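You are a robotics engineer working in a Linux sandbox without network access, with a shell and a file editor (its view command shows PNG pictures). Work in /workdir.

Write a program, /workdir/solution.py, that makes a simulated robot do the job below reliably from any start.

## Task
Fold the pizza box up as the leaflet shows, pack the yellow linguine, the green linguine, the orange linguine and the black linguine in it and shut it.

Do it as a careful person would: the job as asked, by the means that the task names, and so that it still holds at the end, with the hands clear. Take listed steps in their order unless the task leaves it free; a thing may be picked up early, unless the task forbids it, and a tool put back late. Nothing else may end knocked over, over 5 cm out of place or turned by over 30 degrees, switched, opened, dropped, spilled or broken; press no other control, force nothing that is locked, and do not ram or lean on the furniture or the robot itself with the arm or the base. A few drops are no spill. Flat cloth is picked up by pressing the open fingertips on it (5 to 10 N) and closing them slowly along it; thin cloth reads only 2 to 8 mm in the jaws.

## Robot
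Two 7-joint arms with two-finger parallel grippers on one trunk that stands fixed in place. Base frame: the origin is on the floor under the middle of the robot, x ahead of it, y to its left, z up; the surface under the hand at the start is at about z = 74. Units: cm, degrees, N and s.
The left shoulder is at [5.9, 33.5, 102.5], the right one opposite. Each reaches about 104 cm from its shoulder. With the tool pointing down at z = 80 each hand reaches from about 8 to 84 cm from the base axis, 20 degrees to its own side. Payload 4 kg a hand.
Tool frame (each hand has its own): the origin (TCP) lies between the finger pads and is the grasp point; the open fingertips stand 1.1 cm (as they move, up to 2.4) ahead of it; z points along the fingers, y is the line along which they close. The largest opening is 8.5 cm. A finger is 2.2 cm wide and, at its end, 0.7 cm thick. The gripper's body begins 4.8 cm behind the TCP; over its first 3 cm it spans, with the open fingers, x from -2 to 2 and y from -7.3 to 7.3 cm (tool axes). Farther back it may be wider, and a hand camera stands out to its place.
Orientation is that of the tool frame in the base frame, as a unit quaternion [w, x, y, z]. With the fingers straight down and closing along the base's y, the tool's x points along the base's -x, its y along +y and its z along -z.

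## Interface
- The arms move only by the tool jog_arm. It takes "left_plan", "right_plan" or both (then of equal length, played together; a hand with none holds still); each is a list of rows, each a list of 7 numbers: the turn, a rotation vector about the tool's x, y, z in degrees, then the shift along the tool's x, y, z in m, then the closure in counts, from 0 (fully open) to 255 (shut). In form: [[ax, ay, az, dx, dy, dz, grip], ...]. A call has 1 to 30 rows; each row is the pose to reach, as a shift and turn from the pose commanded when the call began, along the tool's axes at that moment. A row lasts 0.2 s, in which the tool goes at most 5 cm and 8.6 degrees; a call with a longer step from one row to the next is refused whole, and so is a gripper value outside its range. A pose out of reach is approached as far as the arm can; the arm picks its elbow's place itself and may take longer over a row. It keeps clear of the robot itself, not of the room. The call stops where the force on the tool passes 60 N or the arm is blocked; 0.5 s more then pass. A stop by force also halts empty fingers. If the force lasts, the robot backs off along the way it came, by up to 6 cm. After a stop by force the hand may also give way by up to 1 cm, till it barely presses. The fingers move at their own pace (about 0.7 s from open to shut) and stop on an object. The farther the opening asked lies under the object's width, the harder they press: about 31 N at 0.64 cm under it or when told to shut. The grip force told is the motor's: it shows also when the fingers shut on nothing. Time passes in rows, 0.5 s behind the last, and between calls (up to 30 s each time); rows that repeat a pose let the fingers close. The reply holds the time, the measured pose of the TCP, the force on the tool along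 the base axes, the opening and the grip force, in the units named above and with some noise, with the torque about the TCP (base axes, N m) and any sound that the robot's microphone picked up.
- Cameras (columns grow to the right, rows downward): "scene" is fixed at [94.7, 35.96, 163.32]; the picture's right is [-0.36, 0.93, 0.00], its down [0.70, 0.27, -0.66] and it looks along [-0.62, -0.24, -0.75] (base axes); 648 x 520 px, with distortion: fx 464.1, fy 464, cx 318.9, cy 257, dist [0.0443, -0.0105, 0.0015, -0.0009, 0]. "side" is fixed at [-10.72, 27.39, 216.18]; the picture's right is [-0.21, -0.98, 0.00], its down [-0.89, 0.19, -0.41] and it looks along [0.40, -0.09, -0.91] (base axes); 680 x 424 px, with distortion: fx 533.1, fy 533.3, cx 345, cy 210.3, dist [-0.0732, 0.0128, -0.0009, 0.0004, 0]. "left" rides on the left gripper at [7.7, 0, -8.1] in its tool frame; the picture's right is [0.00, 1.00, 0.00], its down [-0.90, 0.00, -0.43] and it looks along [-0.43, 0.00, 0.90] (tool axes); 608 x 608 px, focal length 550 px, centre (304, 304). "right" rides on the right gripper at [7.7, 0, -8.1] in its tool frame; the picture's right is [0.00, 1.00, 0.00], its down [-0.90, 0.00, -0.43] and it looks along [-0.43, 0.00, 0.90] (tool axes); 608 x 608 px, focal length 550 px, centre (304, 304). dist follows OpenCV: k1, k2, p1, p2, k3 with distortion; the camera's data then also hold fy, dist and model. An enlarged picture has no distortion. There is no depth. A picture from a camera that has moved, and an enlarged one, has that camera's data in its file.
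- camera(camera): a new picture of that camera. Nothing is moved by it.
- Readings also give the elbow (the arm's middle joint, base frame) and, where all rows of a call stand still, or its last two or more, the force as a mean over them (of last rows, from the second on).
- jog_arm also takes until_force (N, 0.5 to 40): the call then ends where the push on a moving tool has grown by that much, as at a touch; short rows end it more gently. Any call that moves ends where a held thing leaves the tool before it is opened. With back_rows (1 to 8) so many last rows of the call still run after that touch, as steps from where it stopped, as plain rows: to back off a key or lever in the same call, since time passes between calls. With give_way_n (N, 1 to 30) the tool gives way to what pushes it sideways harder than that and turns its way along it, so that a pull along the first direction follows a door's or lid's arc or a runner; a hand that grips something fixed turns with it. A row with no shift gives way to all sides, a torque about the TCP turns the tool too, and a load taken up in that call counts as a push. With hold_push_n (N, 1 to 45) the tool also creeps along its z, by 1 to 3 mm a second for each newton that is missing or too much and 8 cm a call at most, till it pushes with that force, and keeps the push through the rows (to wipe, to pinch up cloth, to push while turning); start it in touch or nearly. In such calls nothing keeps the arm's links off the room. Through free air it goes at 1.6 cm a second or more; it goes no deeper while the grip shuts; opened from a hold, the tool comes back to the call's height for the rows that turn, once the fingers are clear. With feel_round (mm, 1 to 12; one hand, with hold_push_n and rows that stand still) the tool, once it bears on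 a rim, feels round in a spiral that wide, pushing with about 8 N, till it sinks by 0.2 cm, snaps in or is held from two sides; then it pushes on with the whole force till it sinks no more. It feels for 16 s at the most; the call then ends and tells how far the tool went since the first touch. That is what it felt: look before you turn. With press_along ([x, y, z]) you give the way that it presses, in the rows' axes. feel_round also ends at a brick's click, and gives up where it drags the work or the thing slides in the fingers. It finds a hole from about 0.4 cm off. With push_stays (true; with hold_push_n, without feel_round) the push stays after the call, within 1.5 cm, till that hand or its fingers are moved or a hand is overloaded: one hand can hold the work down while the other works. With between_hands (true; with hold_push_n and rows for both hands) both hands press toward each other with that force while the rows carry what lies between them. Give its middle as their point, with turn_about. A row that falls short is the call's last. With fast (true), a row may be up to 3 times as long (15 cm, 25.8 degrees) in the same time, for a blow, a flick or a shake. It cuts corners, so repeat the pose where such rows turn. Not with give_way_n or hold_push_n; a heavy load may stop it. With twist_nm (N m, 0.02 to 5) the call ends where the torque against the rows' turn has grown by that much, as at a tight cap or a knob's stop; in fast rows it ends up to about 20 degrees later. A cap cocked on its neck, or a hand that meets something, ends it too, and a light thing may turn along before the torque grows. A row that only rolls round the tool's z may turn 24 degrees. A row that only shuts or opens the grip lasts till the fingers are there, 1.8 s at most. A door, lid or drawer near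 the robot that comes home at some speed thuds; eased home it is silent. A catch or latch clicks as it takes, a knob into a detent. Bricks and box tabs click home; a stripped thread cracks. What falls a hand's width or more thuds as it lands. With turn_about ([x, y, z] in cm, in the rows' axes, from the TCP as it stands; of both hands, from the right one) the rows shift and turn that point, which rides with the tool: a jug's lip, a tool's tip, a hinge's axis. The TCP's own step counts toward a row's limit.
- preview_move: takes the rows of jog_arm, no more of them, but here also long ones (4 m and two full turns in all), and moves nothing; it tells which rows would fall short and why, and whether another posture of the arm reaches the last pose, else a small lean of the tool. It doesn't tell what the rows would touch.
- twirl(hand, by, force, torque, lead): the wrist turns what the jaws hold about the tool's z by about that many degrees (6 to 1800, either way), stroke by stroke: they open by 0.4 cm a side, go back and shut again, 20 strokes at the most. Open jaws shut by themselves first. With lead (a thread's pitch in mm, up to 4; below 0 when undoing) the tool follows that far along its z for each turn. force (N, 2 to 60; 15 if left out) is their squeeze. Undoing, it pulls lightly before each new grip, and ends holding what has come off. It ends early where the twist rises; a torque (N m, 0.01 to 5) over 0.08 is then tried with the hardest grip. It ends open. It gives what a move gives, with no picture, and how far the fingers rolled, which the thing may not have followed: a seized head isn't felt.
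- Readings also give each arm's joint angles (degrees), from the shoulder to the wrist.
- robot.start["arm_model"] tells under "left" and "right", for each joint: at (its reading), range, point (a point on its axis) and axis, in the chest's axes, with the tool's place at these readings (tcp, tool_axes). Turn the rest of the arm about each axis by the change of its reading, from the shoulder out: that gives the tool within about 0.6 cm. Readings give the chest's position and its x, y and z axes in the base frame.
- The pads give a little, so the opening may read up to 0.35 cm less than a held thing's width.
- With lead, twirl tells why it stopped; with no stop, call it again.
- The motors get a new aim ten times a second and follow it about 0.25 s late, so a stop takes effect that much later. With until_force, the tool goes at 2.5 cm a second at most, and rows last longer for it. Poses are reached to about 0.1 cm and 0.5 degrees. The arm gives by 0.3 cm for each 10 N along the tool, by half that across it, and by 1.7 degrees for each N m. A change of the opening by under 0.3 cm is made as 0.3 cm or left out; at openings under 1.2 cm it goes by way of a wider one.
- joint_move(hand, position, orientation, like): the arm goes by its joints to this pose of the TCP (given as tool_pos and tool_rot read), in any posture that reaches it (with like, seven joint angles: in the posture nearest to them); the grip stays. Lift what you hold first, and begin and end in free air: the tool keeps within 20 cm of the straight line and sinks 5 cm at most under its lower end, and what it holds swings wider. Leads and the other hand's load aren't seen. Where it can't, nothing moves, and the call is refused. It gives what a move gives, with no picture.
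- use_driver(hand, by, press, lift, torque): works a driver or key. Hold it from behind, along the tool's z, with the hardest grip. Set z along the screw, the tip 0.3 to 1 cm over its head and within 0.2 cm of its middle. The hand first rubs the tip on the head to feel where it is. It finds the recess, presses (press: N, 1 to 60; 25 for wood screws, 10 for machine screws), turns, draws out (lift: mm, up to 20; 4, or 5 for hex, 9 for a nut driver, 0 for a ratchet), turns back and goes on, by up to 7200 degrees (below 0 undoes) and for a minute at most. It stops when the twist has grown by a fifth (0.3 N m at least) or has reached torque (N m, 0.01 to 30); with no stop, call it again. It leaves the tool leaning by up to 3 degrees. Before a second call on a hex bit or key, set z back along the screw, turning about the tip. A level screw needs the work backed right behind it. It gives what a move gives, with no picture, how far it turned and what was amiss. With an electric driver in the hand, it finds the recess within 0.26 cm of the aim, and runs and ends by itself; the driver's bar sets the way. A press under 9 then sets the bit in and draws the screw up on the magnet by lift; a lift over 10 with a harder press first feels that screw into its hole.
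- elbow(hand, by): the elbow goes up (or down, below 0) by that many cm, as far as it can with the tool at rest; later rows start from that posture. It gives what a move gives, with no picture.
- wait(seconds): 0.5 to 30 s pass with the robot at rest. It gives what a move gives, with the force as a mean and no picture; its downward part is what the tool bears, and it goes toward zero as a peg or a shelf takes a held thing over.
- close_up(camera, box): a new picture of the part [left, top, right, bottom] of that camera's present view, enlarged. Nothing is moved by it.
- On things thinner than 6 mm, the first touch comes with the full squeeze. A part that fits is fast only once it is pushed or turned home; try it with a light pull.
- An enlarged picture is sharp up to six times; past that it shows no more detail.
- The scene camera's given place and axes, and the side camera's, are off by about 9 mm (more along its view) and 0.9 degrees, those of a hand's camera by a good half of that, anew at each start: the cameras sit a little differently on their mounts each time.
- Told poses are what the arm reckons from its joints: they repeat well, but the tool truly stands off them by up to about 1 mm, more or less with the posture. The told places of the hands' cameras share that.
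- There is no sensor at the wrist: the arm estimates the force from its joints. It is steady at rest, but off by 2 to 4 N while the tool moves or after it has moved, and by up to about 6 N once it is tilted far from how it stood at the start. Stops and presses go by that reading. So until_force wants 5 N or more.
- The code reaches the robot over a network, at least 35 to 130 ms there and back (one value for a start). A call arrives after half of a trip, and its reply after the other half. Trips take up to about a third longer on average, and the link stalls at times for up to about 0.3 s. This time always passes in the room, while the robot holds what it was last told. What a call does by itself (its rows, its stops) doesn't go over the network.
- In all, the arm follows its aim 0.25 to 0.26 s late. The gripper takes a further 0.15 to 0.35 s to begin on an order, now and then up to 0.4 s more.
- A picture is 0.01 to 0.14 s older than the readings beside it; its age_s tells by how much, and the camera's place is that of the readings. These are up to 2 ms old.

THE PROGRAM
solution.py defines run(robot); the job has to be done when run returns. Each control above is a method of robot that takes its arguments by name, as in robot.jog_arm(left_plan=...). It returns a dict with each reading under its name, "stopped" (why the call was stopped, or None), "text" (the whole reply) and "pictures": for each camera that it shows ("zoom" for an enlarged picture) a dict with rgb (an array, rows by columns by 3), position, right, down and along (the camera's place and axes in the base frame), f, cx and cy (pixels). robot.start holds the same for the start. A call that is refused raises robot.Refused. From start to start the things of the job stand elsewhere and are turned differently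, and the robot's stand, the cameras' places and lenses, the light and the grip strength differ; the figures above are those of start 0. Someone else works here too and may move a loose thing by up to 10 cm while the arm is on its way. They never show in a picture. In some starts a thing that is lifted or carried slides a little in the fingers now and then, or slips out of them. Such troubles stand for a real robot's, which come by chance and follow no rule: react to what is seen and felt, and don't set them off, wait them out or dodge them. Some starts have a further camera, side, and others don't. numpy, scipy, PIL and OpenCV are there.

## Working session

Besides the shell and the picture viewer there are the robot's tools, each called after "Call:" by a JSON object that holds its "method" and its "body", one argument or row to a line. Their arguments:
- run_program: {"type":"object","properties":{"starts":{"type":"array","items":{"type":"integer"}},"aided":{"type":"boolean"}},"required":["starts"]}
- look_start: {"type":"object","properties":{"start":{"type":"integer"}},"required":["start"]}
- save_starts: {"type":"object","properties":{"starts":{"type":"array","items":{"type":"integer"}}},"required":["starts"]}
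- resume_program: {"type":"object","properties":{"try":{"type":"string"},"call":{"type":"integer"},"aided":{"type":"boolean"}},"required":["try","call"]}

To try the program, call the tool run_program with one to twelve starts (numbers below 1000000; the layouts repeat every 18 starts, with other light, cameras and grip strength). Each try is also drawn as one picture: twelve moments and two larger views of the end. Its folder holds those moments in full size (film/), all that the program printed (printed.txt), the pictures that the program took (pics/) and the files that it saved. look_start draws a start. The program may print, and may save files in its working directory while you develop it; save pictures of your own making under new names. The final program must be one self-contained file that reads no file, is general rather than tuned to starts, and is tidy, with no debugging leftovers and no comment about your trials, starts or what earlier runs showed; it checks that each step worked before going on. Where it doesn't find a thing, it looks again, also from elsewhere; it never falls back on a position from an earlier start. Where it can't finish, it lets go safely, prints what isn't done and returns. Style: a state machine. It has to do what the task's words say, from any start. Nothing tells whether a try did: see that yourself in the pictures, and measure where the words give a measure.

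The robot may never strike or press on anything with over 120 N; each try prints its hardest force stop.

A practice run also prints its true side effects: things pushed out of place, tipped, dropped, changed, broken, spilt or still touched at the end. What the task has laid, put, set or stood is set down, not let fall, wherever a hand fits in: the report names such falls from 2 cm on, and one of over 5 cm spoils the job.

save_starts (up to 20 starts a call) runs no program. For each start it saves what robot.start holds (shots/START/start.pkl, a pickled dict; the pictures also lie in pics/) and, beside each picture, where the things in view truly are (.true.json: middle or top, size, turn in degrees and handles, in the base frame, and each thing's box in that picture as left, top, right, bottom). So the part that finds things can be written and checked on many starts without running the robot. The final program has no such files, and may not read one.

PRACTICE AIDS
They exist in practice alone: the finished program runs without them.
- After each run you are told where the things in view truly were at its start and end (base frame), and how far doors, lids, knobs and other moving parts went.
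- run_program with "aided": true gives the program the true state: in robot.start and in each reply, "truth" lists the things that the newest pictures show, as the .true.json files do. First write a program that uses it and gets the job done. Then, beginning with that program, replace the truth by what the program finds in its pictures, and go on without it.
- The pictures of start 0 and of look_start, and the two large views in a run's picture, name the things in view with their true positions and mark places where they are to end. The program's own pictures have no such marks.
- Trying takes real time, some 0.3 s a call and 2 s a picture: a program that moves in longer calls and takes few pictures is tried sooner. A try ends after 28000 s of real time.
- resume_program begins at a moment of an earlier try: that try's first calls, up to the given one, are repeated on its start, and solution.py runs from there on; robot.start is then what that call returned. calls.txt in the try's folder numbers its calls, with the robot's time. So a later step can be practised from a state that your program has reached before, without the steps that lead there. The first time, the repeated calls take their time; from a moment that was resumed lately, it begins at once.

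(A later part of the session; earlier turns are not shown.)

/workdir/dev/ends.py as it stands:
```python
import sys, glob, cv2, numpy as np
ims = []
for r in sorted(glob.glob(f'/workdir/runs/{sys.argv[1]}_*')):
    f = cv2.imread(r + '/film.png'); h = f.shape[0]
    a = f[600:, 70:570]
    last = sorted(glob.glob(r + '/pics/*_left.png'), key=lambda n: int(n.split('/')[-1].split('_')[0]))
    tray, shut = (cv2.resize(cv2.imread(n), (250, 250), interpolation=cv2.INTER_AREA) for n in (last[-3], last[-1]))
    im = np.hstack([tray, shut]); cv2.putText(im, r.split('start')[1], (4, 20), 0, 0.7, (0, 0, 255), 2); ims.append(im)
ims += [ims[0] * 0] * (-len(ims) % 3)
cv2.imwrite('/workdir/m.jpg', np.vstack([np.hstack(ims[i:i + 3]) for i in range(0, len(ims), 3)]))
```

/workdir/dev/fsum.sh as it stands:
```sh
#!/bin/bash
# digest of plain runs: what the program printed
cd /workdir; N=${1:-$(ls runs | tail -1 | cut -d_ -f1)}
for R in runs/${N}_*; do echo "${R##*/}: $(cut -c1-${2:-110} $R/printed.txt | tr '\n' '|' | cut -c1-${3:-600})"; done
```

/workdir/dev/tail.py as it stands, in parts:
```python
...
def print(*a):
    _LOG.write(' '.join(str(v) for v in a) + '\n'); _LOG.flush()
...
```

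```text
truly, at the start (base frame, cm): pizza box middle [51.9, -17.4, 74.1], turned 156.0 degrees; linguine middle [61.7, 11.6, 76.5], turned 80.0 degrees; pizza box inside top [51.8, -17.6, 74.3], turned 156.0 degrees; linguine middle [63.3, 20.1, 76.5], turned 150.0 degrees; linguine middle [52.6, 13.3, 76.5], turned -140.0 degrees; linguine middle [54.2, 21.8, 76.5], turned -70.0 degrees; press piston middle [65.5, 37.5, 75.4], turned 90.0 degrees; thumb nut middle [73.5, 30.0, 77.3], turned 90.0 degrees; thumb nut middle [73.5, 36.0, 77.3], turned 90.0 degrees; pasta nest board middle [57.9, 16.7, 74.5], turned -100.0 degrees; press bridge middle [65.0, 49.5, 74.7], turned -90.0 degrees; pizza box right side middle [42.4, -13.3, 74.1], turned to 0.0 degrees (shut 90.0, open 0.0); press spindle middle [80.5, 33.0, 78.2], turned 90.0 degrees; pizza box right front ear middle [46.9, -3.2, 74.1], turned to -0.0 degrees (shut 90.0, open 0.0); pizza box right back ear middle [38.1, -23.1, 74.1], turned to 0.0 degrees (shut 90.0, open 0.0); pizza box front wall middle [56.3, -7.6, 74.1], turned to -0.0 degrees (shut 90.0, open 0.0)
truly, at the end (base frame, cm): pizza box middle [50.4, -17.5, 74.1], turned -180.0 degrees; linguine middle [53.7, -21.4, 75.8], turned 91.0 degrees; pizza box inside top [50.4, -17.7, 74.3], turned -180.0 degrees; linguine middle [47.0, -21.2, 75.8], turned 151.0 degrees; linguine middle [53.5, -14.4, 75.8], turned -130.0 degrees; linguine middle [46.8, -14.5, 75.8], turned -70.0 degrees; pizza box lid middle [50.4, -18.0, 78.1], turned to 92.3 degrees (shut 90.0, open 0.0); pizza box wall top middle [50.4, -9.1, 78.4], turned to 91.1 degrees (shut 90.0, open 0.0); pizza box right lid wing middle [42.6, -17.8, 76.5], turned to 87.5 degrees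 (shut 90.0, open 0.0); pizza box right side middle [42.2, -17.6, 76.3], turned to 89.4 degrees (shut 90.0, open 0.0); pizza box right front ear middle [44.9, -9.2, 76.3], turned to 89.5 degrees (shut 90.0, open 0.0); pizza box inner wall middle [50.4, -9.5, 76.3], turned to 87.9 degrees (shut 90.0, open 0.0); pizza box lid flap middle [50.4, -9.9, 76.1], turned to 87.9 degrees (shut 90.0, open 0.0); pizza box front wall middle [50.4, -8.8, 76.3], turned to 89.3 degrees (shut 90.0, open 0.0); pizza box right back ear middle [44.7, -25.9, 76.3], turned to 89.5 degrees (shut 90.0, open 0.0); pizza box left front ear middle [55.8, -9.1, 76.3], turned to 89.5 degrees (shut 90.0, open 0.0)
truly, parts that move: pizza box right side turns from 90 (shut) to 0 (open) degrees: 0 at the start, 0 to 137.4 on the way, 89.4 at the end; pizza box right front ear turns from 90 (shut) to 0 (open) degrees: -0 at the start, -6.4 to 144.5 on the way, 89.5 at the end; pizza box right back ear turns from 90 (shut) to 0 (open) degrees: 0 at the start, -6.4 to 142.2 on the way, 89.5 at the end; pizza box front wall turns from 90 (shut) to 0 (open) degrees: -0 at the start, -0.2 to 91.2 on the way, 89.3 at the end; pizza box back wall turns from 90 (shut) to 0 (open) degrees: -0 at the start, -1.3 to 40.4 on the way, 39.8 at the end; pizza box lid turns from 90 (shut) to 0 (open) degrees: 0 at the start, -1 to 92.3 on the way, 92.3 at the end; pizza box left back ear turns from 90 (shut) to 0 (open) degrees: 0 at the start, -0.7 to 142.7 on the way, 89.5 at the end; pizza box right lid wing turns from 90 (shut) to 0 (open) degrees: 0 at the start, 0 to 143.8 on the way, 87.5 at the end
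the box is folded up, packed and shut

start 77746: the program ran to its end; ended at 1096 s after 673 calls; force stops 0; side effects: none; picture: runs/080_start77746/film.png
truly, at the start (base frame, cm): pizza box middle [37.6, -21.1, 74.1], turned 163.0 degrees; linguine middle [46.2, 17.3, 76.5], turned -133.0 degrees; pizza box inside top [37.5, -21.3, 74.3], turned 163.0 degrees; linguine middle [40.4, 10.9, 76.5], turned -63.0 degrees; linguine middle [52.9, 11.1, 76.5], turned 7.0 degrees; linguine middle [47.1, 4.7, 76.5], turned 77.0 degrees; pizza box left side middle [47.4, -24.2, 74.1], turned to 0.0 degrees (shut 90.0, open 0.0); pizza box left front ear middle [50.7, -13.6, 74.1], turned to -0.0 degrees (shut 90.0, open 0.0); pizza box front wall middle [40.8, -10.8, 74.1], turned to -0.0 degrees (shut 90.0, open 0.0); pizza box left back ear middle [44.2, -34.4, 74.1], turned to 0.0 degrees (shut 90.0, open 0.0); pizza box wall top middle [41.5, -8.4, 74.1], turned to -0.0 degrees (shut 90.0, open 0.0); pizza box inner wall middle [42.2, -6.0, 74.1], turned to 0.0 degrees (shut 90.0, open 0.0); pizza box leaflet middle [73.2, -34.9, 87.3], turned -77.0 degrees; pasta nest board middle [46.7, 11.0, 74.5], turned 47.0 degrees; pizza box back wall middle [34.4, -31.4, 74.1], turned to -0.0 degrees (shut 90.0, open 0.0); pizza box right side middle [27.7, -18.1, 74.1], turned to 0.0 degrees (shut 90.0, open 0.0)
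truly, at the end (base frame, cm): pizza box middle [39.9, -24.7, 74.1], turned -176.0 degrees; linguine middle [43.5, -28.1, 75.8], turned -89.0 degrees; pizza box inside top [39.9, -24.9, 74.3], turned -176.0 degrees; linguine middle [36.7, -28.3, 75.8], turned -60.0 degrees; linguine middle [43.0, -21.3, 75.8], turned 50.0 degrees; linguine middle [36.3, -21.7, 75.8], turned 81.0 degrees; pizza box wall top middle [39.4, -16.4, 78.5], turned to 86.7 degrees (shut 90.0, open 0.0); pizza box lid middle [40.0, -25.2, 78.2], turned to 92.2 degrees (shut 90.0, open 0.0); pizza box left front ear middle [44.9, -16.1, 76.3], turned to 89.5 degrees (shut 90.0, open 0.0); pizza box inner wall middle [39.4, -16.7, 76.4], turned to 93.6 degrees (shut 90.0, open 0.0); pizza box left lid wing middle [47.7, -24.5, 76.5], turned to 87.5 degrees (shut 90.0, open 0.0); pizza box front wall middle [39.4, -16.1, 76.3], turned to 89.4 degrees (shut 90.0, open 0.0); pizza box lid flap middle [39.5, -17.1, 76.1], turned to 86.5 degrees (shut 90.0, open 0.0); pizza box left side middle [48.1, -24.2, 76.3], turned to 89.3 degrees (shut 90.0, open 0.0); pizza box right front ear middle [34.0, -16.7, 76.3], turned to 89.5 degrees (shut 90.0, open 0.0); pizza box right lid wing middle [32.2, -25.5, 76.5], turned to 87.5 degrees (shut 90.0, open 0.0)
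truly, parts that move: pizza box left side turns from 90 (shut) to 0 (open) degrees: 0 at the start, 0 to 135.1 on the way, 89.3 at the end; pizza box left front ear turns from 90 (shut) to 0 (open) degrees: -0 at the start, -1.6 to 145 on the way, 89.5 at the end; pizza box front wall turns from 90 (shut) to 0 (open) degrees: -0 at the start, -0.3 to 91.3 on the way, 89.4 at the end; pizza box left back ear turns from 90 (shut) to 0 (open) degrees: 0 at the start, -1.6 to 138 on the way, 89.5 at the end; pizza box wall top turns from 90 (shut) to 0 (open) degrees: -0 at the start, -1 to 94.3 on the way, 86.7 at the end; pizza box inner wall turns from 90 (shut) to 0 (open) degrees: 0 at the start, 0 to 154.8 on the way, 93.6 at the end; pizza box back wall turns from 90 (shut) to 0 (open) degrees: -0 at the start, -1.2 to 39.7 on the way, 39.1 at the end; pizza box right side turns from 90 (shut) to 0 (open) degrees: 0 at the start, 0 to 136.9 on the way, 89.3 at the end
the box is folded up, packed and shut

start 913: the program ran to its end; ended at 998 s after 638 calls; force stops 0; side effects: none; picture: runs/080_start913/film.png
truly, at the start (base frame, cm): pizza box middle [34.5, -23.0, 74.1], turned 180.0 degrees; linguine middle [27.5, 19.0, 76.5], turned -77.0 degrees; pizza box inside top [34.5, -23.2, 74.3], turned 180.0 degrees; linguine middle [29.5, 10.7, 76.5], turned -7.0 degrees; linguine middle [36.5, 21.2, 76.5], turned 63.0 degrees; linguine middle [38.5, 12.8, 76.5], turned 133.0 degrees; thumb nut middle [58.5, 31.0, 77.3], turned 90.0 degrees; thumb nut middle [58.5, 25.0, 77.3], turned 90.0 degrees; press spindle middle [65.5, 28.0, 78.2], turned 90.0 degrees; press piston middle [50.5, 32.5, 75.4], turned 90.0 degrees; press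 parts block middle [65.5, 28.0, 75.8], turned -90.0 degrees; press handle middle [72.5, 28.0, 78.1], turned -90.0 degrees; pizza box left front ear middle [44.9, -12.0, 74.1], turned to -0.0 degrees (shut 90.0, open 0.0); press bridge middle [50.0, 44.5, 74.7], turned -90.0 degrees; pizza box left side middle [44.9, -23.1, 74.1], turned to 0.0 degrees (shut 90.0, open 0.0); pizza box leaflet middle [69.1, -33.3, 87.3], turned -85.0 degrees
truly, at the end (base frame, cm): pizza box middle [39.3, -21.2, 74.1], turned 180.0 degrees; linguine middle [42.7, -24.8, 75.8], turned -76.0 degrees; pizza box inside top [39.3, -21.4, 74.3], turned 180.0 degrees; linguine middle [35.9, -24.8, 75.8], turned -12.0 degrees; linguine middle [42.6, -18.0, 75.8], turned 63.0 degrees; linguine middle [36.1, -18.0, 75.8], turned 133.0 degrees; pizza box lid middle [39.3, -21.7, 78.1], turned to 92.2 degrees (shut 90.0, open 0.0); pizza box wall top middle [39.3, -12.9, 78.5], turned to 85.3 degrees (shut 90.0, open 0.0); pizza box right lid wing middle [31.6, -21.5, 76.5], turned to 87.5 degrees (shut 90.0, open 0.0); pizza box right side middle [31.2, -21.2, 76.3], turned to 89.3 degrees (shut 90.0, open 0.0); pizza box right front ear middle [33.9, -12.9, 76.3], turned to 89.5 degrees (shut 90.0, open 0.0); pizza box inner wall middle [39.3, -13.2, 76.4], turned to 95.2 degrees (shut 90.0, open 0.0); pizza box lid flap middle [39.3, -13.6, 76.1], turned to 86.2 degrees (shut 90.0, open 0.0); pizza box front wall middle [39.3, -12.6, 76.3], turned to 89.4 degrees (shut 90.0, open 0.0); pizza box left front ear middle [44.8, -12.9, 76.3], turned to 89.5 degrees (shut 90.0, open 0.0); pizza box right back ear middle [33.6, -29.6, 76.3], turned to 89.5 degrees (shut 90.0, open 0.0)
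truly, parts that move: pizza box left front ear turns from 90 (shut) to 0 (open) degrees: -0 at the start, -1.2 to 138.5 on the way, 89.5 at the end; pizza box left side turns from 90 (shut) to 0 (open) degrees: 0 at the start, 0 to 134.8 on the way, 89.3 at the end; pizza box left back ear turns from 90 (shut) to 0 (open) degrees: 0 at the start, -1.2 to 143.3 on the way, 89.5 at the end; pizza box back wall turns from 90 (shut) to 0 (open) degrees: -0 at the start, -1.3 to 37.5 on the way, 36.8 at the end; pizza box left lid wing turns from 90 (shut) to 0 (open) degrees: 0 at the start, 0 to 145.8 on the way, 87.5 at the end; pizza box lid turns from 90 (shut) to 0 (open) degrees: 0 at the start, -0.6 to 92.2 on the way, 92.2 at the end; pizza box lid flap turns from 90 (shut) to 0 (open) degrees: 0 at the start, 0 to 135.7 on the way, 86.2 at the end; pizza box inner wall turns from 90 (shut) to 0 (open) degrees: 0 at the start, 0 to 154.8 on the way, 95.2 at the end
the box is folded up, packed and shut

start 48264: the program ran to its end; ended at 1006 s after 633 calls; force stops 0; side effects: none; picture: runs/080_start48264/film.png
truly, at the start (base frame, cm): pizza box middle [56.4, -7.6, 74.1], turned 169.0 degrees; linguine middle [44.1, 29.0, 76.5], turned -50.0 degrees; pizza box inside top [56.4, -7.8, 74.3], turned 169.0 degrees; linguine middle [49.6, 22.4, 76.5], turned 20.0 degrees; linguine middle [51.2, 34.9, 76.5], turned 90.0 degrees; linguine middle [56.7, 28.3, 76.5], turned 160.0 degrees; pasta nest board middle [50.4, 28.7, 74.5], turned 130.0 degrees; pizza box right side middle [46.3, -5.7, 74.1], turned to 0.0 degrees (shut 90.0, open 0.0); pizza box right front ear middle [48.3, 5.1, 74.1], turned to -0.0 degrees (shut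 90.0, open 0.0); pizza box right back ear middle [44.3, -16.3, 74.1], turned to 0.0 degrees (shut 90.0, open 0.0); thumb nut middle [68.5, 40.0, 77.3], turned 90.0 degrees; press piston middle [60.5, 47.5, 75.4], turned 90.0 degrees; thumb nut middle [68.5, 46.0, 77.3], turned 90.0 degrees; pizza box inner wall middle [59.3, 7.9, 74.1], turned to 0.0 degrees (shut 90.0, open 0.0); pizza box front wall middle [58.4, 3.1, 74.1], turned to -0.0 degrees (shut 90.0, open 0.0); pizza box back wall middle [54.4, -18.2, 74.1], turned to -0.0 degrees (shut 90.0, open 0.0)
truly, at the end (base frame, cm): pizza box middle [46.8, -14.6, 74.1], turned 179.0 degrees; linguine middle [50.1, -18.1, 75.8], turned -80.0 degrees; pizza box inside top [46.8, -14.8, 74.3], turned 179.0 degrees; linguine middle [43.3, -17.9, 75.8], turned -59.0 degrees; linguine middle [49.8, -11.4, 75.8], turned 89.0 degrees; linguine middle [43.1, -11.5, 75.8], turned 160.0 degrees; pizza box lid middle [46.8, -15.1, 78.1], turned to 92.0 degrees (shut 90.0, open 0.0); pizza box wall top middle [46.9, -6.3, 78.5], turned to 85.9 degrees (shut 90.0, open 0.0); pizza box left lid wing middle [54.6, -14.9, 76.5], turned to 87.5 degrees (shut 90.0, open 0.0); pizza box left side middle [55.0, -14.7, 76.3], turned to 89.3 degrees (shut 90.0, open 0.0); pizza box left front ear middle [52.3, -6.3, 76.3], turned to 89.5 degrees (shut 90.0, open 0.0); pizza box inner wall middle [46.9, -6.6, 76.4], turned to 94.6 degrees (shut 90.0, open 0.0); pizza box lid flap middle [46.9, -6.9, 76.1], turned to 86.4 degrees (shut 90.0, open 0.0); pizza box front wall middle [46.9, -5.9, 76.3], turned to 89.4 degrees (shut 90.0, open 0.0); pizza box left back ear middle [52.4, -23.0, 76.3], turned to 89.7 degrees (shut 90.0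, open 0.0); pizza box right lid wing middle [39.0, -14.8, 76.5], turned to 87.5 degrees (shut 90.0, open 0.0)
truly, parts that move: pizza box right side turns from 90 (shut) to 0 (open) degrees: 0 at the start, 0 to 134.9 on the way, 89.3 at the end; pizza box right front ear turns from 90 (shut) to 0 (open) degrees: -0 at the start, -1.3 to 144 on the way, 89.5 at the end; pizza box right back ear turns from 90 (shut) to 0 (open) degrees: 0 at the start, -1.3 to 135.8 on the way, 89.7 at the end; pizza box inner wall turns from 90 (shut) to 0 (open) degrees: 0 at the start, 0 to 154.8 on the way, 94.6 at the end; pizza box front wall turns from 90 (shut) to 0 (open) degrees: -0 at the start, -0.2 to 91.7 on the way, 89.4 at the end; pizza box back wall turns from 90 (shut) to 0 (open) degrees: -0 at the start, -1.6 to 39.9 on the way, 39.2 at the end; pizza box right lid wing turns from 90 (shut) to 0 (open) degrees: 0 at the start, 0 to 141.8 on the way, 87.5 at the end; pizza box lid turns from 90 (shut) to 0 (open) degrees: 0 at the start, -0.4 to 92 on the way, 92 at the end
the box is folded up, packed and shut

start 1519: the program ran to its end; ended at 981 s after 609 calls; force stops 0; side effects: none; picture: runs/080_start1519/film.png
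truly, at the start (base frame, cm): pizza box middle [44.9, -14.1, 74.1], turned 167.0 degrees; linguine middle [39.7, 14.6, 76.5], turned 51.0 degrees; pizza box inside top [44.8, -14.3, 74.3], turned 167.0 degrees; linguine middle [45.1, 21.3, 76.5], turned 121.0 degrees; linguine middle [32.6, 20.3, 76.5], turned -169.0 degrees; linguine middle [37.9, 27.1, 76.5], turned -99.0 degrees; pasta nest board middle [38.8, 20.8, 74.5], turned -129.0 degrees; thumb nut middle [63.5, 30.0, 77.3], turned 90.0 degrees; press piston middle [55.5, 37.5, 75.4], turned 90.0 degrees; thumb nut middle [63.5, 36.0, 77.3], turned 90.0 degrees; press spindle middle [70.5, 33.0, 78.2], turned 90.0 degrees; pizza box inner wall middle [48.5, 1.2, 74.1], turned to 0.0 degrees (shut 90.0, open 0.0); press parts block middle [70.5, 33.0, 75.8], turned -90.0 degrees; pizza box back wall middle [42.4, -24.7, 74.1], turned to -0.0 degrees (shut 90.0, open 0.0); pizza box wall top middle [47.9, -1.2, 74.1], turned to -0.0 degrees (shut 90.0, open 0.0); pizza box right side middle [34.8, -11.8, 74.1], turned to 0.0 degrees (shut 90.0, open 0.0)
truly, at the end (base frame, cm): pizza box middle [41.2, -14.7, 74.1], turned 176.0 degrees; linguine middle [44.3, -18.5, 75.8], turned 82.0 degrees; pizza box inside top [41.2, -14.9, 74.3], turned 176.0 degrees; linguine middle [37.6, -17.9, 75.8], turned 117.0 degrees; linguine middle [44.6, -11.8, 75.8], turned -133.0 degrees; linguine middle [38.1, -11.4, 75.8], turned -103.0 degrees; pizza box lid middle [41.2, -15.2, 78.2], turned to 92.2 degrees (shut 90.0, open 0.0); pizza box wall top middle [41.8, -6.4, 78.4], turned to 91.9 degrees (shut 90.0, open 0.0); pizza box right lid wing middle [33.4, -14.5, 76.6], turned to 87.5 degrees (shut 90.0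, open 0.0); pizza box right side middle [33.0, -14.1, 76.3], turned to 89.5 degrees (shut 90.0, open 0.0); pizza box right front ear middle [36.3, -6.0, 76.3], turned to 89.5 degrees (shut 90.0, open 0.0); pizza box lid flap middle [41.7, -7.1, 76.3], turned to 87.9 degrees (shut 90.0, open 0.0); pizza box inner wall middle [41.7, -6.8, 76.3], turned to 87.1 degrees (shut 90.0, open 0.0); pizza box front wall middle [41.8, -6.0, 76.3], turned to 89.3 degrees (shut 90.0, open 0.0); pizza box right back ear middle [34.9, -22.6, 76.3], turned to 89.5 degrees (shut 90.0, open 0.0); pizza box left front ear middle [47.2, -6.8, 76.3], turned to 89.5 degrees (shut 90.0, open 0.0)
truly, parts that move: pizza box inner wall turns from 90 (shut) to 0 (open) degrees: 0 at the start, 0 to 154.8 on the way, 87.1 at the end; pizza box back wall turns from 90 (shut) to 0 (open) degrees: -0 at the start, -1.5 to 40.3 on the way, 39.9 at the end; pizza box wall top turns from 90 (shut) to 0 (open) degrees: -0 at the start, -0 to 94.6 on the way, 91.9 at the end; pizza box right side turns from 90 (shut) to 0 (open) degrees: 0 at the start, 0 to 136.9 on the way, 89.5 at the end; pizza box left back ear turns from 90 (shut) to 0 (open) degrees: 0 at the start, -1.8 to 143 on the way, 89.5 at the end; pizza box left side turns from 90 (shut) to 0 (open) degrees: 0 at the start, 0 to 135.2 on the way, 89.5 at the end; pizza box lid turns from 90 (shut) to 0 (open) degrees: 0 at the start, -0.4 to 92.2 on the way, 92.2 at the end; pizza box right back ear turns from 90 (shut) to 0 (open) degrees: 0 at the start, -5.2 to 142 on the way, 89.5 at the end
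the box is folded up, packed and shut

start 640250: the program ran to its end; ended at 1272 s after 747 calls; force stops 0; side effects: none; picture: runs/080_start640250/film.png
truly, at the start (base frame, cm): pizza box middle [51.5, -4.1, 74.1], turned -160.0 degrees; linguine middle [44.8, 21.7, 76.5], turned 12.0 degrees; pizza box inside top [51.6, -4.3, 74.3], turned -160.0 degrees; linguine middle [53.2, 23.4, 76.5], turned 82.0 degrees; linguine middle [42.9, 30.7, 76.5], turned 152.0 degrees; linguine middle [51.4, 32.4, 76.5], turned -138.0 degrees; pizza box right front ear middle [38.1, 2.8, 74.1], turned to -0.0 degrees (shut 90.0, open 0.0); pizza box right side middle [41.8, -7.6, 74.1], turned to 0.0 degrees (shut 90.0, open 0.0); press piston middle [60.5, 42.5, 75.4], turned 90.0 degrees; pasta nest board middle [48.1, 27.1, 74.5], turned -168.0 degrees; pizza box front wall middle [47.8, 6.1, 74.1], turned to -0.0 degrees (shut 90.0, open 0.0); thumb nut middle [68.5, 41.0, 77.3], turned 90.0 degrees; pizza box wall top middle [47.0, 8.4, 74.1], turned to -0.0 degrees (shut 90.0, open 0.0); thumb nut middle [68.5, 35.0, 77.3], turned 90.0 degrees; pizza box inner wall middle [46.2, 10.7, 74.1], turned to 0.0 degrees (shut 90.0, open 0.0); pizza box right back ear middle [45.5, -17.7, 74.1], turned to 0.0 degrees (shut 90.0, open 0.0)
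truly, at the end (base frame, cm): pizza box middle [46.8, -13.8, 74.1], turned 179.0 degrees; linguine middle [49.8, -17.3, 75.8], turned 2.0 degrees; pizza box inside top [46.8, -14.0, 74.3], turned 179.0 degrees; linguine middle [43.1, -17.2, 75.8], turned 81.0 degrees; linguine middle [50.2, -10.7, 75.8], turned 141.0 degrees; linguine middle [43.3, -10.7, 75.8], turned -139.0 degrees; pizza box lid middle [46.8, -14.5, 78.2], turned to 94.6 degrees (shut 90.0, open 0.0); pizza box wall top middle [46.9, -5.5, 78.5], turned to 85.3 degrees (shut 90.0, open 0.0); pizza box right lid wing middle [39.0, -14.2, 76.5], turned to 87.5 degrees (shut 90.0, open 0.0); pizza box right side middle [38.6, -13.7, 76.3], turned to 89.5 degrees (shut 90.0, open 0.0); pizza box right front ear middle [41.4, -5.4, 76.3], turned to 89.5 degrees (shut 90.0, open 0.0); pizza box inner wall middle [46.9, -5.8, 76.4], turned to 94.5 degrees (shut 90.0, open 0.0); pizza box lid flap middle [46.8, -6.3, 76.2], turned to 84.1 degrees (shut 90.0, open 0.0); pizza box front wall middle [46.9, -5.1, 76.3], turned to 89.4 degrees (shut 90.0, open 0.0); pizza box left front ear middle [52.3, -5.5, 76.3], turned to 89.5 degrees (shut 90.0, open 0.0); pizza box right back ear middle [40.9, -22.1, 76.3], turned to 89.3 degrees (shut 90.0, open 0.0)
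truly, parts that move: pizza box right front ear turns from 90 (shut) to 0 (open) degrees: -0 at the start, -5.9 to 143.2 on the way, 89.5 at the end; pizza box right side turns from 90 (shut) to 0 (open) degrees: 0 at the start, 0 to 137.2 on the way, 89.5 at the end; pizza box front wall turns from 90 (shut) to 0 (open) degrees: -0 at the start, -0.2 to 90.8 on the way, 89.4 at the end; pizza box wall top turns from 90 (shut) to 0 (open) degrees: -0 at the start, -0.1 to 94.5 on the way, 85.3 at the end; pizza box inner wall turns from 90 (shut) to 0 (open) degrees: 0 at the start, 0 to 154.8 on the way, 94.5 at the end; pizza box right back ear turns from 90 (shut) to 0 (open) degrees: 0 at the start, -5.8 to 133 on the way, 89.3 at the end; pizza box back wall turns from 90 (shut) to 0 (open) degrees: -0 at the start, -1.4 to 72.5 on the way, 30.7 at the end; pizza box right lid wing turns from 90 (shut) to 0 (open) degrees: 0 at the start, 0 to 145.1 on the way, 87.5 at the end
front_wall: something is in the way of the left hand
shut: the lid jams
the box is folded up, packed and shut

start 3321: the program ran to its end; ended at 1014 s after 651 calls; force stops 0; side effects: none; picture: runs/080_start3321/film.png
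truly, at the start (base frame, cm): pizza box middle [44.9, -19.9, 74.1], turned 161.0 degrees; linguine middle [37.8, 10.3, 76.5], turned -38.0 degrees; pizza box inside top [44.8, -20.1, 74.3], turned 161.0 degrees; linguine middle [44.5, 5.0, 76.5], turned 32.0 degrees; linguine middle [43.5, 17.5, 76.5], turned 102.0 degrees; linguine middle [50.2, 12.2, 76.5], turned 172.0 degrees; pasta nest board middle [44.0, 11.3, 74.5], turned 142.0 degrees; thumb nut middle [68.5, 25.0, 77.3], turned 90.0 degrees; press piston middle [60.5, 32.5, 75.4], turned 90.0 degrees; thumb nut middle [68.5, 31.0, 77.3], turned 90.0 degrees; pizza box back wall middle [41.3, -30.1, 74.1], turned to -0.0 degrees (shut 90.0, open 0.0); pizza box left side middle [54.6, -23.3, 74.1], turned to 0.0 degrees (shut 90.0, open 0.0); pizza box left back ear middle [51.1, -33.5, 74.1], turned to 0.0 degrees (shut 90.0, open 0.0); press spindle middle [75.5, 28.0, 78.2], turned 90.0 degrees; pizza box inner wall middle [50.1, -5.0, 74.1], turned to 0.0 degrees (shut 90.0, open 0.0); pizza box right side middle [35.2, -16.5, 74.1], turned to 0.0 degrees (shut 90.0, open 0.0)
truly, at the end (base frame, cm): pizza box middle [47.1, -24.9, 74.1], turned -178.0 degrees; linguine middle [50.7, -28.2, 75.8], turned -12.0 degrees; pizza box inside top [47.1, -25.1, 74.3], turned -178.0 degrees; linguine middle [43.7, -28.5, 75.8], turned 57.0 degrees; linguine middle [50.5, -21.7, 75.8], turned 103.0 degrees; linguine middle [43.7, -21.9, 75.8], turned -173.0 degrees; pizza box wall top middle [46.9, -16.6, 78.4], turned to 90.7 degrees (shut 90.0, open 0.0); pizza box lid middle [47.1, -25.4, 78.1], turned to 92.3 degrees (shut 90.0, open 0.0); pizza box right lid wing middle [39.3, -25.4, 76.5], turned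 to 87.5 degrees (shut 90.0, open 0.0); pizza box right front ear middle [41.4, -16.8, 76.3], turned to 89.5 degrees (shut 90.0, open 0.0); pizza box right side middle [38.9, -25.2, 76.3], turned to 89.3 degrees (shut 90.0, open 0.0); pizza box inner wall middle [46.9, -17.0, 76.3], turned to 88.3 degrees (shut 90.0, open 0.0); pizza box front wall middle [46.8, -16.3, 76.3], turned to 89.3 degrees (shut 90.0, open 0.0); pizza box lid flap middle [46.9, -17.3, 76.1], turned to 87.9 degrees (shut 90.0, open 0.0); pizza box left front ear middle [52.3, -16.4, 76.3], turned to 89.5 degrees (shut 90.0, open 0.0); pizza box right back ear middle [41.6, -33.4, 76.3], turned to 89.5 degrees (shut 90.0, open 0.0)
truly, parts that move: pizza box back wall turns from 90 (shut) to 0 (open) degrees: -0 at the start, -1.4 to 40.3 on the way, 39.4 at the end; pizza box left side turns from 90 (shut) to 0 (open) degrees: 0 at the start, 0 to 134.9 on the way, 89.3 at the end; pizza box left back ear turns from 90 (shut) to 0 (open) degrees: 0 at the start, -1.3 to 143.7 on the way, 89.5 at the end; pizza box inner wall turns from 90 (shut) to 0 (open) degrees: 0 at the start, 0 to 154.9 on the way, 88.3 at the end; pizza box right side turns from 90 (shut) to 0 (open) degrees: 0 at the start, 0 to 135.7 on the way, 89.3 at the end; pizza box wall top turns from 90 (shut) to 0 (open) degrees: -0 at the start, -1.3 to 94.4 on the way, 90.7 at the end; pizza box right front ear turns from 90 (shut) to 0 (open) degrees: -0 at the start, -2.8 to 142.4 on the way, 89.5 at the end; pizza box front wall turns from 90 (shut) to 0 (open) degrees: -0 at the start, -0.2 to 91.7 on the way, 89.3 at the end
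pack: stopped in row 6 (left hand): the held thing left the tool; the commanded pose is now the measured one
the box is folded up, packed and shut

start 9028: the program ran to its end; ended at 1038 s after 654 calls; force stops 0; side effects: none; picture: runs/080_start9028/film.png
truly, at the start (base frame, cm): pizza box middle [43.6, -15.9, 74.1], turned -158.0 degrees; linguine middle [43.2, 13.7, 76.5], turned 28.0 degrees; pizza box inside top [43.6, -16.1, 74.3], turned -158.0 degrees; linguine middle [50.8, 17.8, 76.5], turned 98.0 degrees; linguine middle [38.8, 21.8, 76.5], turned 168.0 degrees; linguine middle [46.4, 25.9, 76.5], turned -122.0 degrees; pasta nest board middle [44.8, 19.8, 74.5], turned -152.0 degrees; thumb nut middle [68.5, 30.0, 77.3], turned 90.0 degrees; press piston middle [60.5, 37.5, 75.4], turned 90.0 degrees; thumb nut middle [68.5, 36.0, 77.3], turned 90.0 degrees; press spindle middle [75.5, 33.0, 78.2], turned 90.0 degrees; pizza box left front ear middle [49.0, -1.8, 74.1], turned to -0.0 degrees (shut 90.0, open 0.0); pizza box front wall middle [39.5, -5.9, 74.1], turned to -0.0 degrees (shut 90.0, open 0.0); pizza box left side middle [53.1, -12.1, 74.1], turned to 0.0 degrees (shut 90.0, open 0.0); pizza box right side middle [34.0, -19.8, 74.1], turned to 0.0 degrees (shut 90.0, open 0.0); pizza box wall top middle [38.6, -3.6, 74.1], turned to -0.0 degrees (shut 90.0, open 0.0)
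truly, at the end (base frame, cm): pizza box middle [45.7, -23.7, 74.1], turned -176.0 degrees; linguine middle [49.2, -26.9, 75.8], turned 7.0 degrees; pizza box inside top [45.8, -23.8, 74.3], turned -176.0 degrees; linguine middle [42.6, -27.4, 75.8], turned 102.0 degrees; linguine middle [49.0, -20.1, 75.8], turned 147.0 degrees; linguine middle [42.3, -20.7, 75.8], turned -118.0 degrees; pizza box wall top middle [45.2, -15.3, 78.5], turned to 88.0 degrees (shut 90.0, open 0.0); pizza box lid middle [45.8, -24.2, 78.1], turned to 92.3 degrees (shut 90.0, open 0.0); pizza box inner wall middle [45.2, -15.7, 76.4], turned to 92.4 degrees (shut 90.0, open 0.0); pizza box front wall middle [45.2, -15.0, 76.3], turned to 89.4 degrees (shut 90.0, open 0.0); pizza box lid flap middle [45.3, -16.0, 76.1], turned to 86.3 degrees (shut 90.0, open 0.0); pizza box left front ear middle [50.7, -15.0, 76.3], turned to 89.5 degrees (shut 90.0, open 0.0); pizza box right front ear middle [39.8, -15.7, 76.3], turned to 89.5 degrees (shut 90.0, open 0.0); pizza box left lid wing middle [53.5, -23.4, 76.5], turned to 87.5 degrees (shut 90.0, open 0.0); pizza box left side middle [53.9, -23.1, 76.3], turned to 89.3 degrees (shut 90.0, open 0.0); pizza box right lid wing middle [38.0, -24.4, 76.5], turned to 87.5 degrees (shut 90.0, open 0.0)
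truly, parts that move: pizza box left front ear turns from 90 (shut) to 0 (open) degrees: -0 at the start, -0.5 to 141.8 on the way, 89.5 at the end; pizza box front wall turns from 90 (shut) to 0 (open) degrees: -0 at the start, -0.3 to 92.4 on the way, 89.4 at the end; pizza box left side turns from 90 (shut) to 0 (open) degrees: 0 at the start, 0 to 134.4 on the way, 89.3 at the end; pizza box right side turns from 90 (shut) to 0 (open) degrees: 0 at the start, 0 to 136.3 on the way, 89.3 at the end; pizza box wall top turns from 90 (shut) to 0 (open) degrees: -0 at the start, -0 to 94.2 on the way, 88 at the end; pizza box inner wall turns from 90 (shut) to 0 (open) degrees: 0 at the start, 0 to 154.8 on the way, 92.4 at the end; pizza box back wall turns from 90 (shut) to 0 (open) degrees: -0 at the start, -1.2 to 40.1 on the way, 39.1 at the end; pizza box right back ear turns from 90 (shut) to 0 (open) degrees: 0 at the start, -3.9 to 140.4 on the way, 89.5 at the end
the box is folded up, packed and shut

start 451811: the program ran to its end; ended at 1011 s after 630 calls; force stops 0; side effects: none; picture: runs/080_start451811/film.png
truly, at the start (base frame, cm): pizza box middle [46.4, -17.0, 74.1], turned 178.0 degrees; linguine middle [31.9, 12.0, 76.5], turned -23.0 degrees; pizza box inside top [46.3, -17.1, 74.3], turned 178.0 degrees; linguine middle [39.8, 8.6, 76.5], turned 47.0 degrees; linguine middle [35.6, 20.4, 76.5], turned 117.0 degrees; linguine middle [43.5, 17.0, 76.5], turned -173.0 degrees; thumb nut middle [63.5, 30.0, 77.3], turned 90.0 degrees; pasta nest board middle [37.7, 14.5, 74.5], turned 157.0 degrees; thumb nut middle [63.5, 36.0, 77.3], turned 90.0 degrees; pizza box inner wall middle [46.8, -1.2, 74.1],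 turned to 0.0 degrees (shut 90.0, open 0.0); press piston middle [55.5, 37.5, 75.4], turned 90.0 degrees; pizza box left side middle [56.7, -17.3, 74.1], turned to 0.0 degrees (shut 90.0, open 0.0); pizza box back wall middle [46.0, -27.8, 74.1], turned to -0.0 degrees (shut 90.0, open 0.0); napkin middle [73.1, 9.7, 75.7], its own corners [[77.5, 12.2, 74.1], [82.5, 6.0, 74.1], [70.9, 3.2, 74.1], [66.5, 18.5, 74.1]], 27% lying open; pizza box wall top middle [46.8, -3.7, 74.1], turned to -0.0 degrees (shut 90.0, open 0.0); pizza box left back ear middle [56.3, -28.0, 74.1], turned to 0.0 degrees (shut 90.0, open 0.0)
truly, at the end (base frame, cm): pizza box middle [43.6, -21.9, 74.1], turned 180.0 degrees; linguine middle [46.9, -25.3, 75.8], turned -14.0 degrees; pizza box inside top [43.6, -22.1, 74.3], turned 180.0 degrees; linguine middle [40.4, -25.4, 75.8], turned 62.0 degrees; linguine middle [46.9, -18.7, 75.8], turned 115.0 degrees; linguine middle [40.2, -18.8, 75.8], turned -173.0 degrees; pizza box wall top middle [43.6, -13.6, 78.5], turned to 85.8 degrees (shut 90.0, open 0.0); pizza box lid middle [43.6, -22.4, 78.1], turned to 92.2 degrees (shut 90.0, open 0.0); pizza box inner wall middle [43.6, -13.9, 76.4], turned to 94.7 degrees (shut 90.0, open 0.0); pizza box left front ear middle [49.1, -13.6, 76.3], turned to 89.5 degrees (shut 90.0, open 0.0); pizza box front wall middle [43.6, -13.2, 76.3], turned to 89.4 degrees (shut 90.0, open 0.0); pizza box lid flap middle [43.6, -14.2, 76.1], turned to 86.4 degrees (shut 90.0, open 0.0); pizza box left lid wing middle [51.4, -22.2, 76.5], turned to 87.5 degrees (shut 90.0, open 0.0); pizza box left side middle [51.8, -21.9, 76.3], turned to 89.3 degrees (shut 90.0, open 0.0); pizza box right front ear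 middle [38.2, -13.6, 76.3], turned to 89.5 degrees (shut 90.0, open 0.0); pizza box right lid wing middle [35.9, -22.2, 76.5], turned to 87.5 degrees (shut 90.0, open 0.0)
truly, parts that move: pizza box inner wall turns from 90 (shut) to 0 (open) degrees: 0 at the start, 0 to 154.8 on the way, 94.7 at the end; pizza box left side turns from 90 (shut) to 0 (open) degrees: 0 at the start, 0 to 134.5 on the way, 89.3 at the end; pizza box back wall turns from 90 (shut) to 0 (open) degrees: -0 at the start, -1.6 to 40.3 on the way, 39.7 at the end; pizza box wall top turns from 90 (shut) to 0 (open) degrees: -0 at the start, -0.8 to 93.5 on the way, 85.8 at the end; pizza box left back ear turns from 90 (shut) to 0 (open) degrees: 0 at the start, -0.6 to 143.3 on the way, 89.6 at the end; pizza box front wall turns from 90 (shut) to 0 (open) degrees: -0 at the start, -0.3 to 91.2 on the way, 89.4 at the end; pizza box left front ear turns from 90 (shut) to 0 (open) degrees: -0 at the start, -0.6 to 140.9 on the way, 89.5 at the end; pizza box right back ear turns from 90 (shut) to 0 (open) degrees: 0 at the start, -6.3 to 136.3 on the way, 89.6 at the end
the box is folded up, packed and shut
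```

```bash
cd /workdir && dev/fsum.sh 080 && python3 dev/ends.py 080
```

```text
080_start1008: the box is folded up, packed and shut|
080_start1519: the box is folded up, packed and shut|
080_start20431: the box is folded up, packed and shut|
080_start307: the box is folded up, packed and shut|
080_start3321: pack: stopped in row 6 (left hand): the held thing left the tool; the commanded pose is now the measured one|the box is folded up, packed and shut|
080_start451811: the box is folded up, packed and shut|
080_start48264: the box is folded up, packed and shut|
080_start5061: the box is folded up, packed and shut|
080_start640250: front_wall: something is in the way of the left hand|shut: the lid jams|the box is folded up, packed and shut|
080_start77746: the box is folded up, packed and shut|
080_start9028: the box is folded up, packed and shut|
080_start913: the box is folded up, packed and shut|
```

View /workdir/m.jpg

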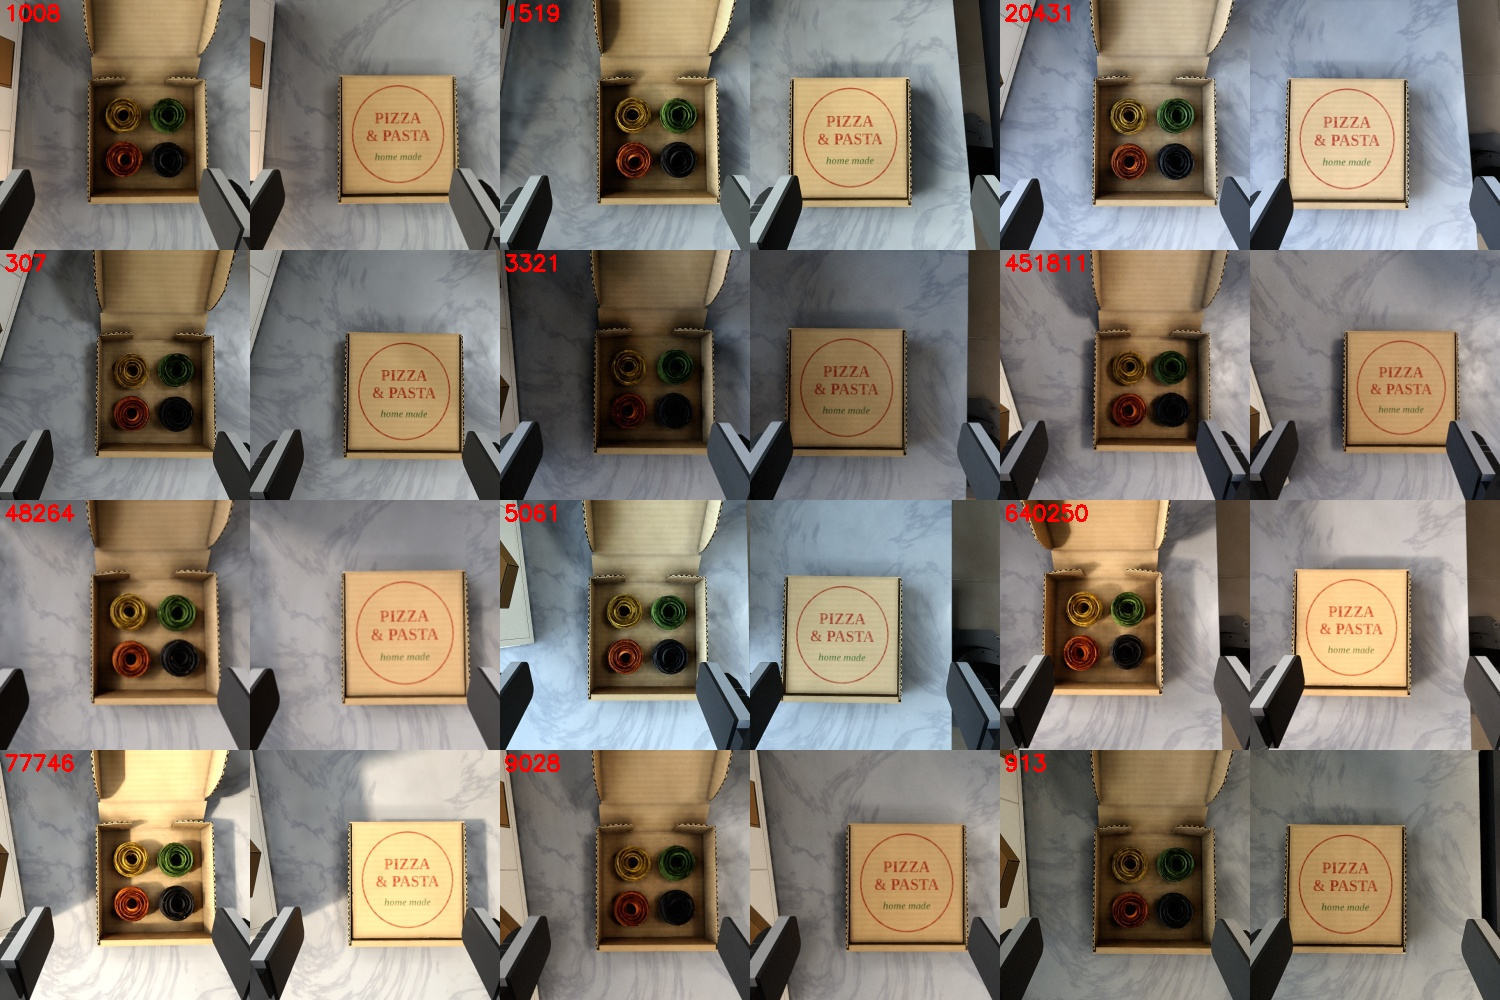

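```bash
cd /workdir && R=runs/080_start640250; python3 - <<'E'
import re,os
R='/workdir/runs/080_start640250/'
calls=[l.split() for l in open(R+'calls.txt')]
cams=[(int(c[0]),c[1]) for c in calls if c[3]=='camera']
pics=sorted([p for p in os.listdir(R+'pics') if p.endswith('.png')], key=lambda p:int(p.split('_')[0]))
pics=[p for p in pics if not p.startswith('000')]
print(len(cams),len(pics))
print(' '.join(f"{c[0]}@{float(c[1]):.0f}:{p[:-4]}" for c,p in list(zip(cams,pics))[40:]))
E
```

```text
117 117
240@380:277_left 243@382:280_left 252@402:290_left 255@403:293_left 263@428:302_left 266@430:306_left 279@455:320_left 282@457:323_right 286@460:327_right 289@463:330_left 294@469:335_left 297@471:338_left 306@484:348_left 309@486:351_left 343@553:387_left 346@555:390_left 355@569:400_right 359@572:404_right 368@591:413_right 371@592:416_right 383@611:429_right 386@613:432_right 395@636:442_right 398@637:445_right 410@657:457_right 413@659:460_right 422@676:470_right 425@678:473_right 436@695:484_right 439@697:487_right 448@720:497_right 451@722:500_right 460@742:510_right 463@744:513_right 472@770:522_right 475@771:525_right 486@788:537_right 489@790:540_right 513@845:565_left 517@848:569_left 527@870:579_right 530@872:583_right 543@902:596_left 546@904:599_left 555@925:609_right 559@928:613_right 573@959:627_left 576@960:630_left 579@968:634_left 582@970:637_left 585@972:640_left 588@975:643_left 599@1001:654_left 602@1002:657_left 605@1007:660_left 608@1009:663_left 611@1012:666_left 622@1036:678_left 625@1038:681_left 628@1043:684_left 631@1046:687_left 634@1049:690_left 645@1072:701_left 648@1073:705_left 651@1078:708_left 654@1079:711_left 657@1082:714_left 668@1105:725_left 671@1107:728_left 691@1153:749_left 695@1159:753_right 698@1161:756_right 701@1164:759_left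 706@1176:764_left 709@1178:767_left 740@1260:800_left 743@1262:803_left
```

```bash
cd /workdir && cat > dev/mont.py <<'E'
import sys
from PIL import Image, ImageDraw
R=sys.argv[1]; size=int(sys.argv[2]); cols=int(sys.argv[3]); n=sys.argv[4:]
W=Image.new('RGB',(cols*size,-(-len(n)//cols)*size))
for k,a in enumerate(n):
    im=Image.open(f'{R}/pics/{a}.png').convert('RGB').resize((size,size)); ImageDraw.Draw(im).text((4,4),a,fill='red'); W.paste(im,(k%cols*size,k//cols*size))
W.save('/workdir/m1.jpg',quality=88)
E
R=runs/080_start640250; python3 dev/mont.py $R 380 4 306_left 348_left 390_left 540_right 569_left 583_right 599_left 613_right 630_left 728_left 764_left 767_left; sed -n '267,279p;490,512p;672,690p' $R/calls.txt | tr '\n' ';'
```

```text
267 437.1 s jog_arm;268 440.5 s jog_arm;269 442.2 s jog_arm;270 443.7 s jog_arm;271 444.7 s jog_arm;272 446.3 s jog_arm;273 447.7 s jog_arm;274 449.3 s jog_arm;275 450.6 s jog_arm;276 452.0 s jog_arm;277 452.1 s preview_move;278 455.2 s jog_arm;279 455.3 s camera;490 790.2 s preview_move;491 792.4 s jog_arm;492 796.6 s jog_arm;493 798.7 s jog_arm;494 802.9 s jog_arm;495 807.5 s wait;496 810.1 s jog_arm;497 812.1 s jog_arm;498 813.8 s jog_arm;499 813.9 s preview_move;500 818.2 s jog_arm;501 821.0 s jog_arm;502 822.4 s jog_arm;503 827.9 s jog_arm;504 833.5 s wait;505 836.1 s jog_arm;506 838.2 s jog_arm;507 839.7 s jog_arm;508 840.5 s jog_arm;509 841.7 s jog_arm;510 841.8 s preview_move;511 844.0 s jog_arm;512 845.1 s elbow;672 1110.3 s jog_arm;673 1112.5 s jog_arm;674 1115.0 s jog_arm;675 1117.2 s jog_arm;676 1117.4 s preview_move;677 1119.4 s jog_arm;678 1122.3 s jog_arm;679 1123.7 s jog_arm;680 1130.3 s jog_arm;681 1137.0 s jog_arm;682 1140.4 s jog_arm;683 1142.1 s jog_arm;684 1143.7 s jog_arm;685 1145.5 s jog_arm;686 1147.2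 s jog_arm;687 1148.2 s jog_arm;688 1149.8 s jog_arm;689 1149.9 s preview_move;690 1152.5 s jog_arm;
```

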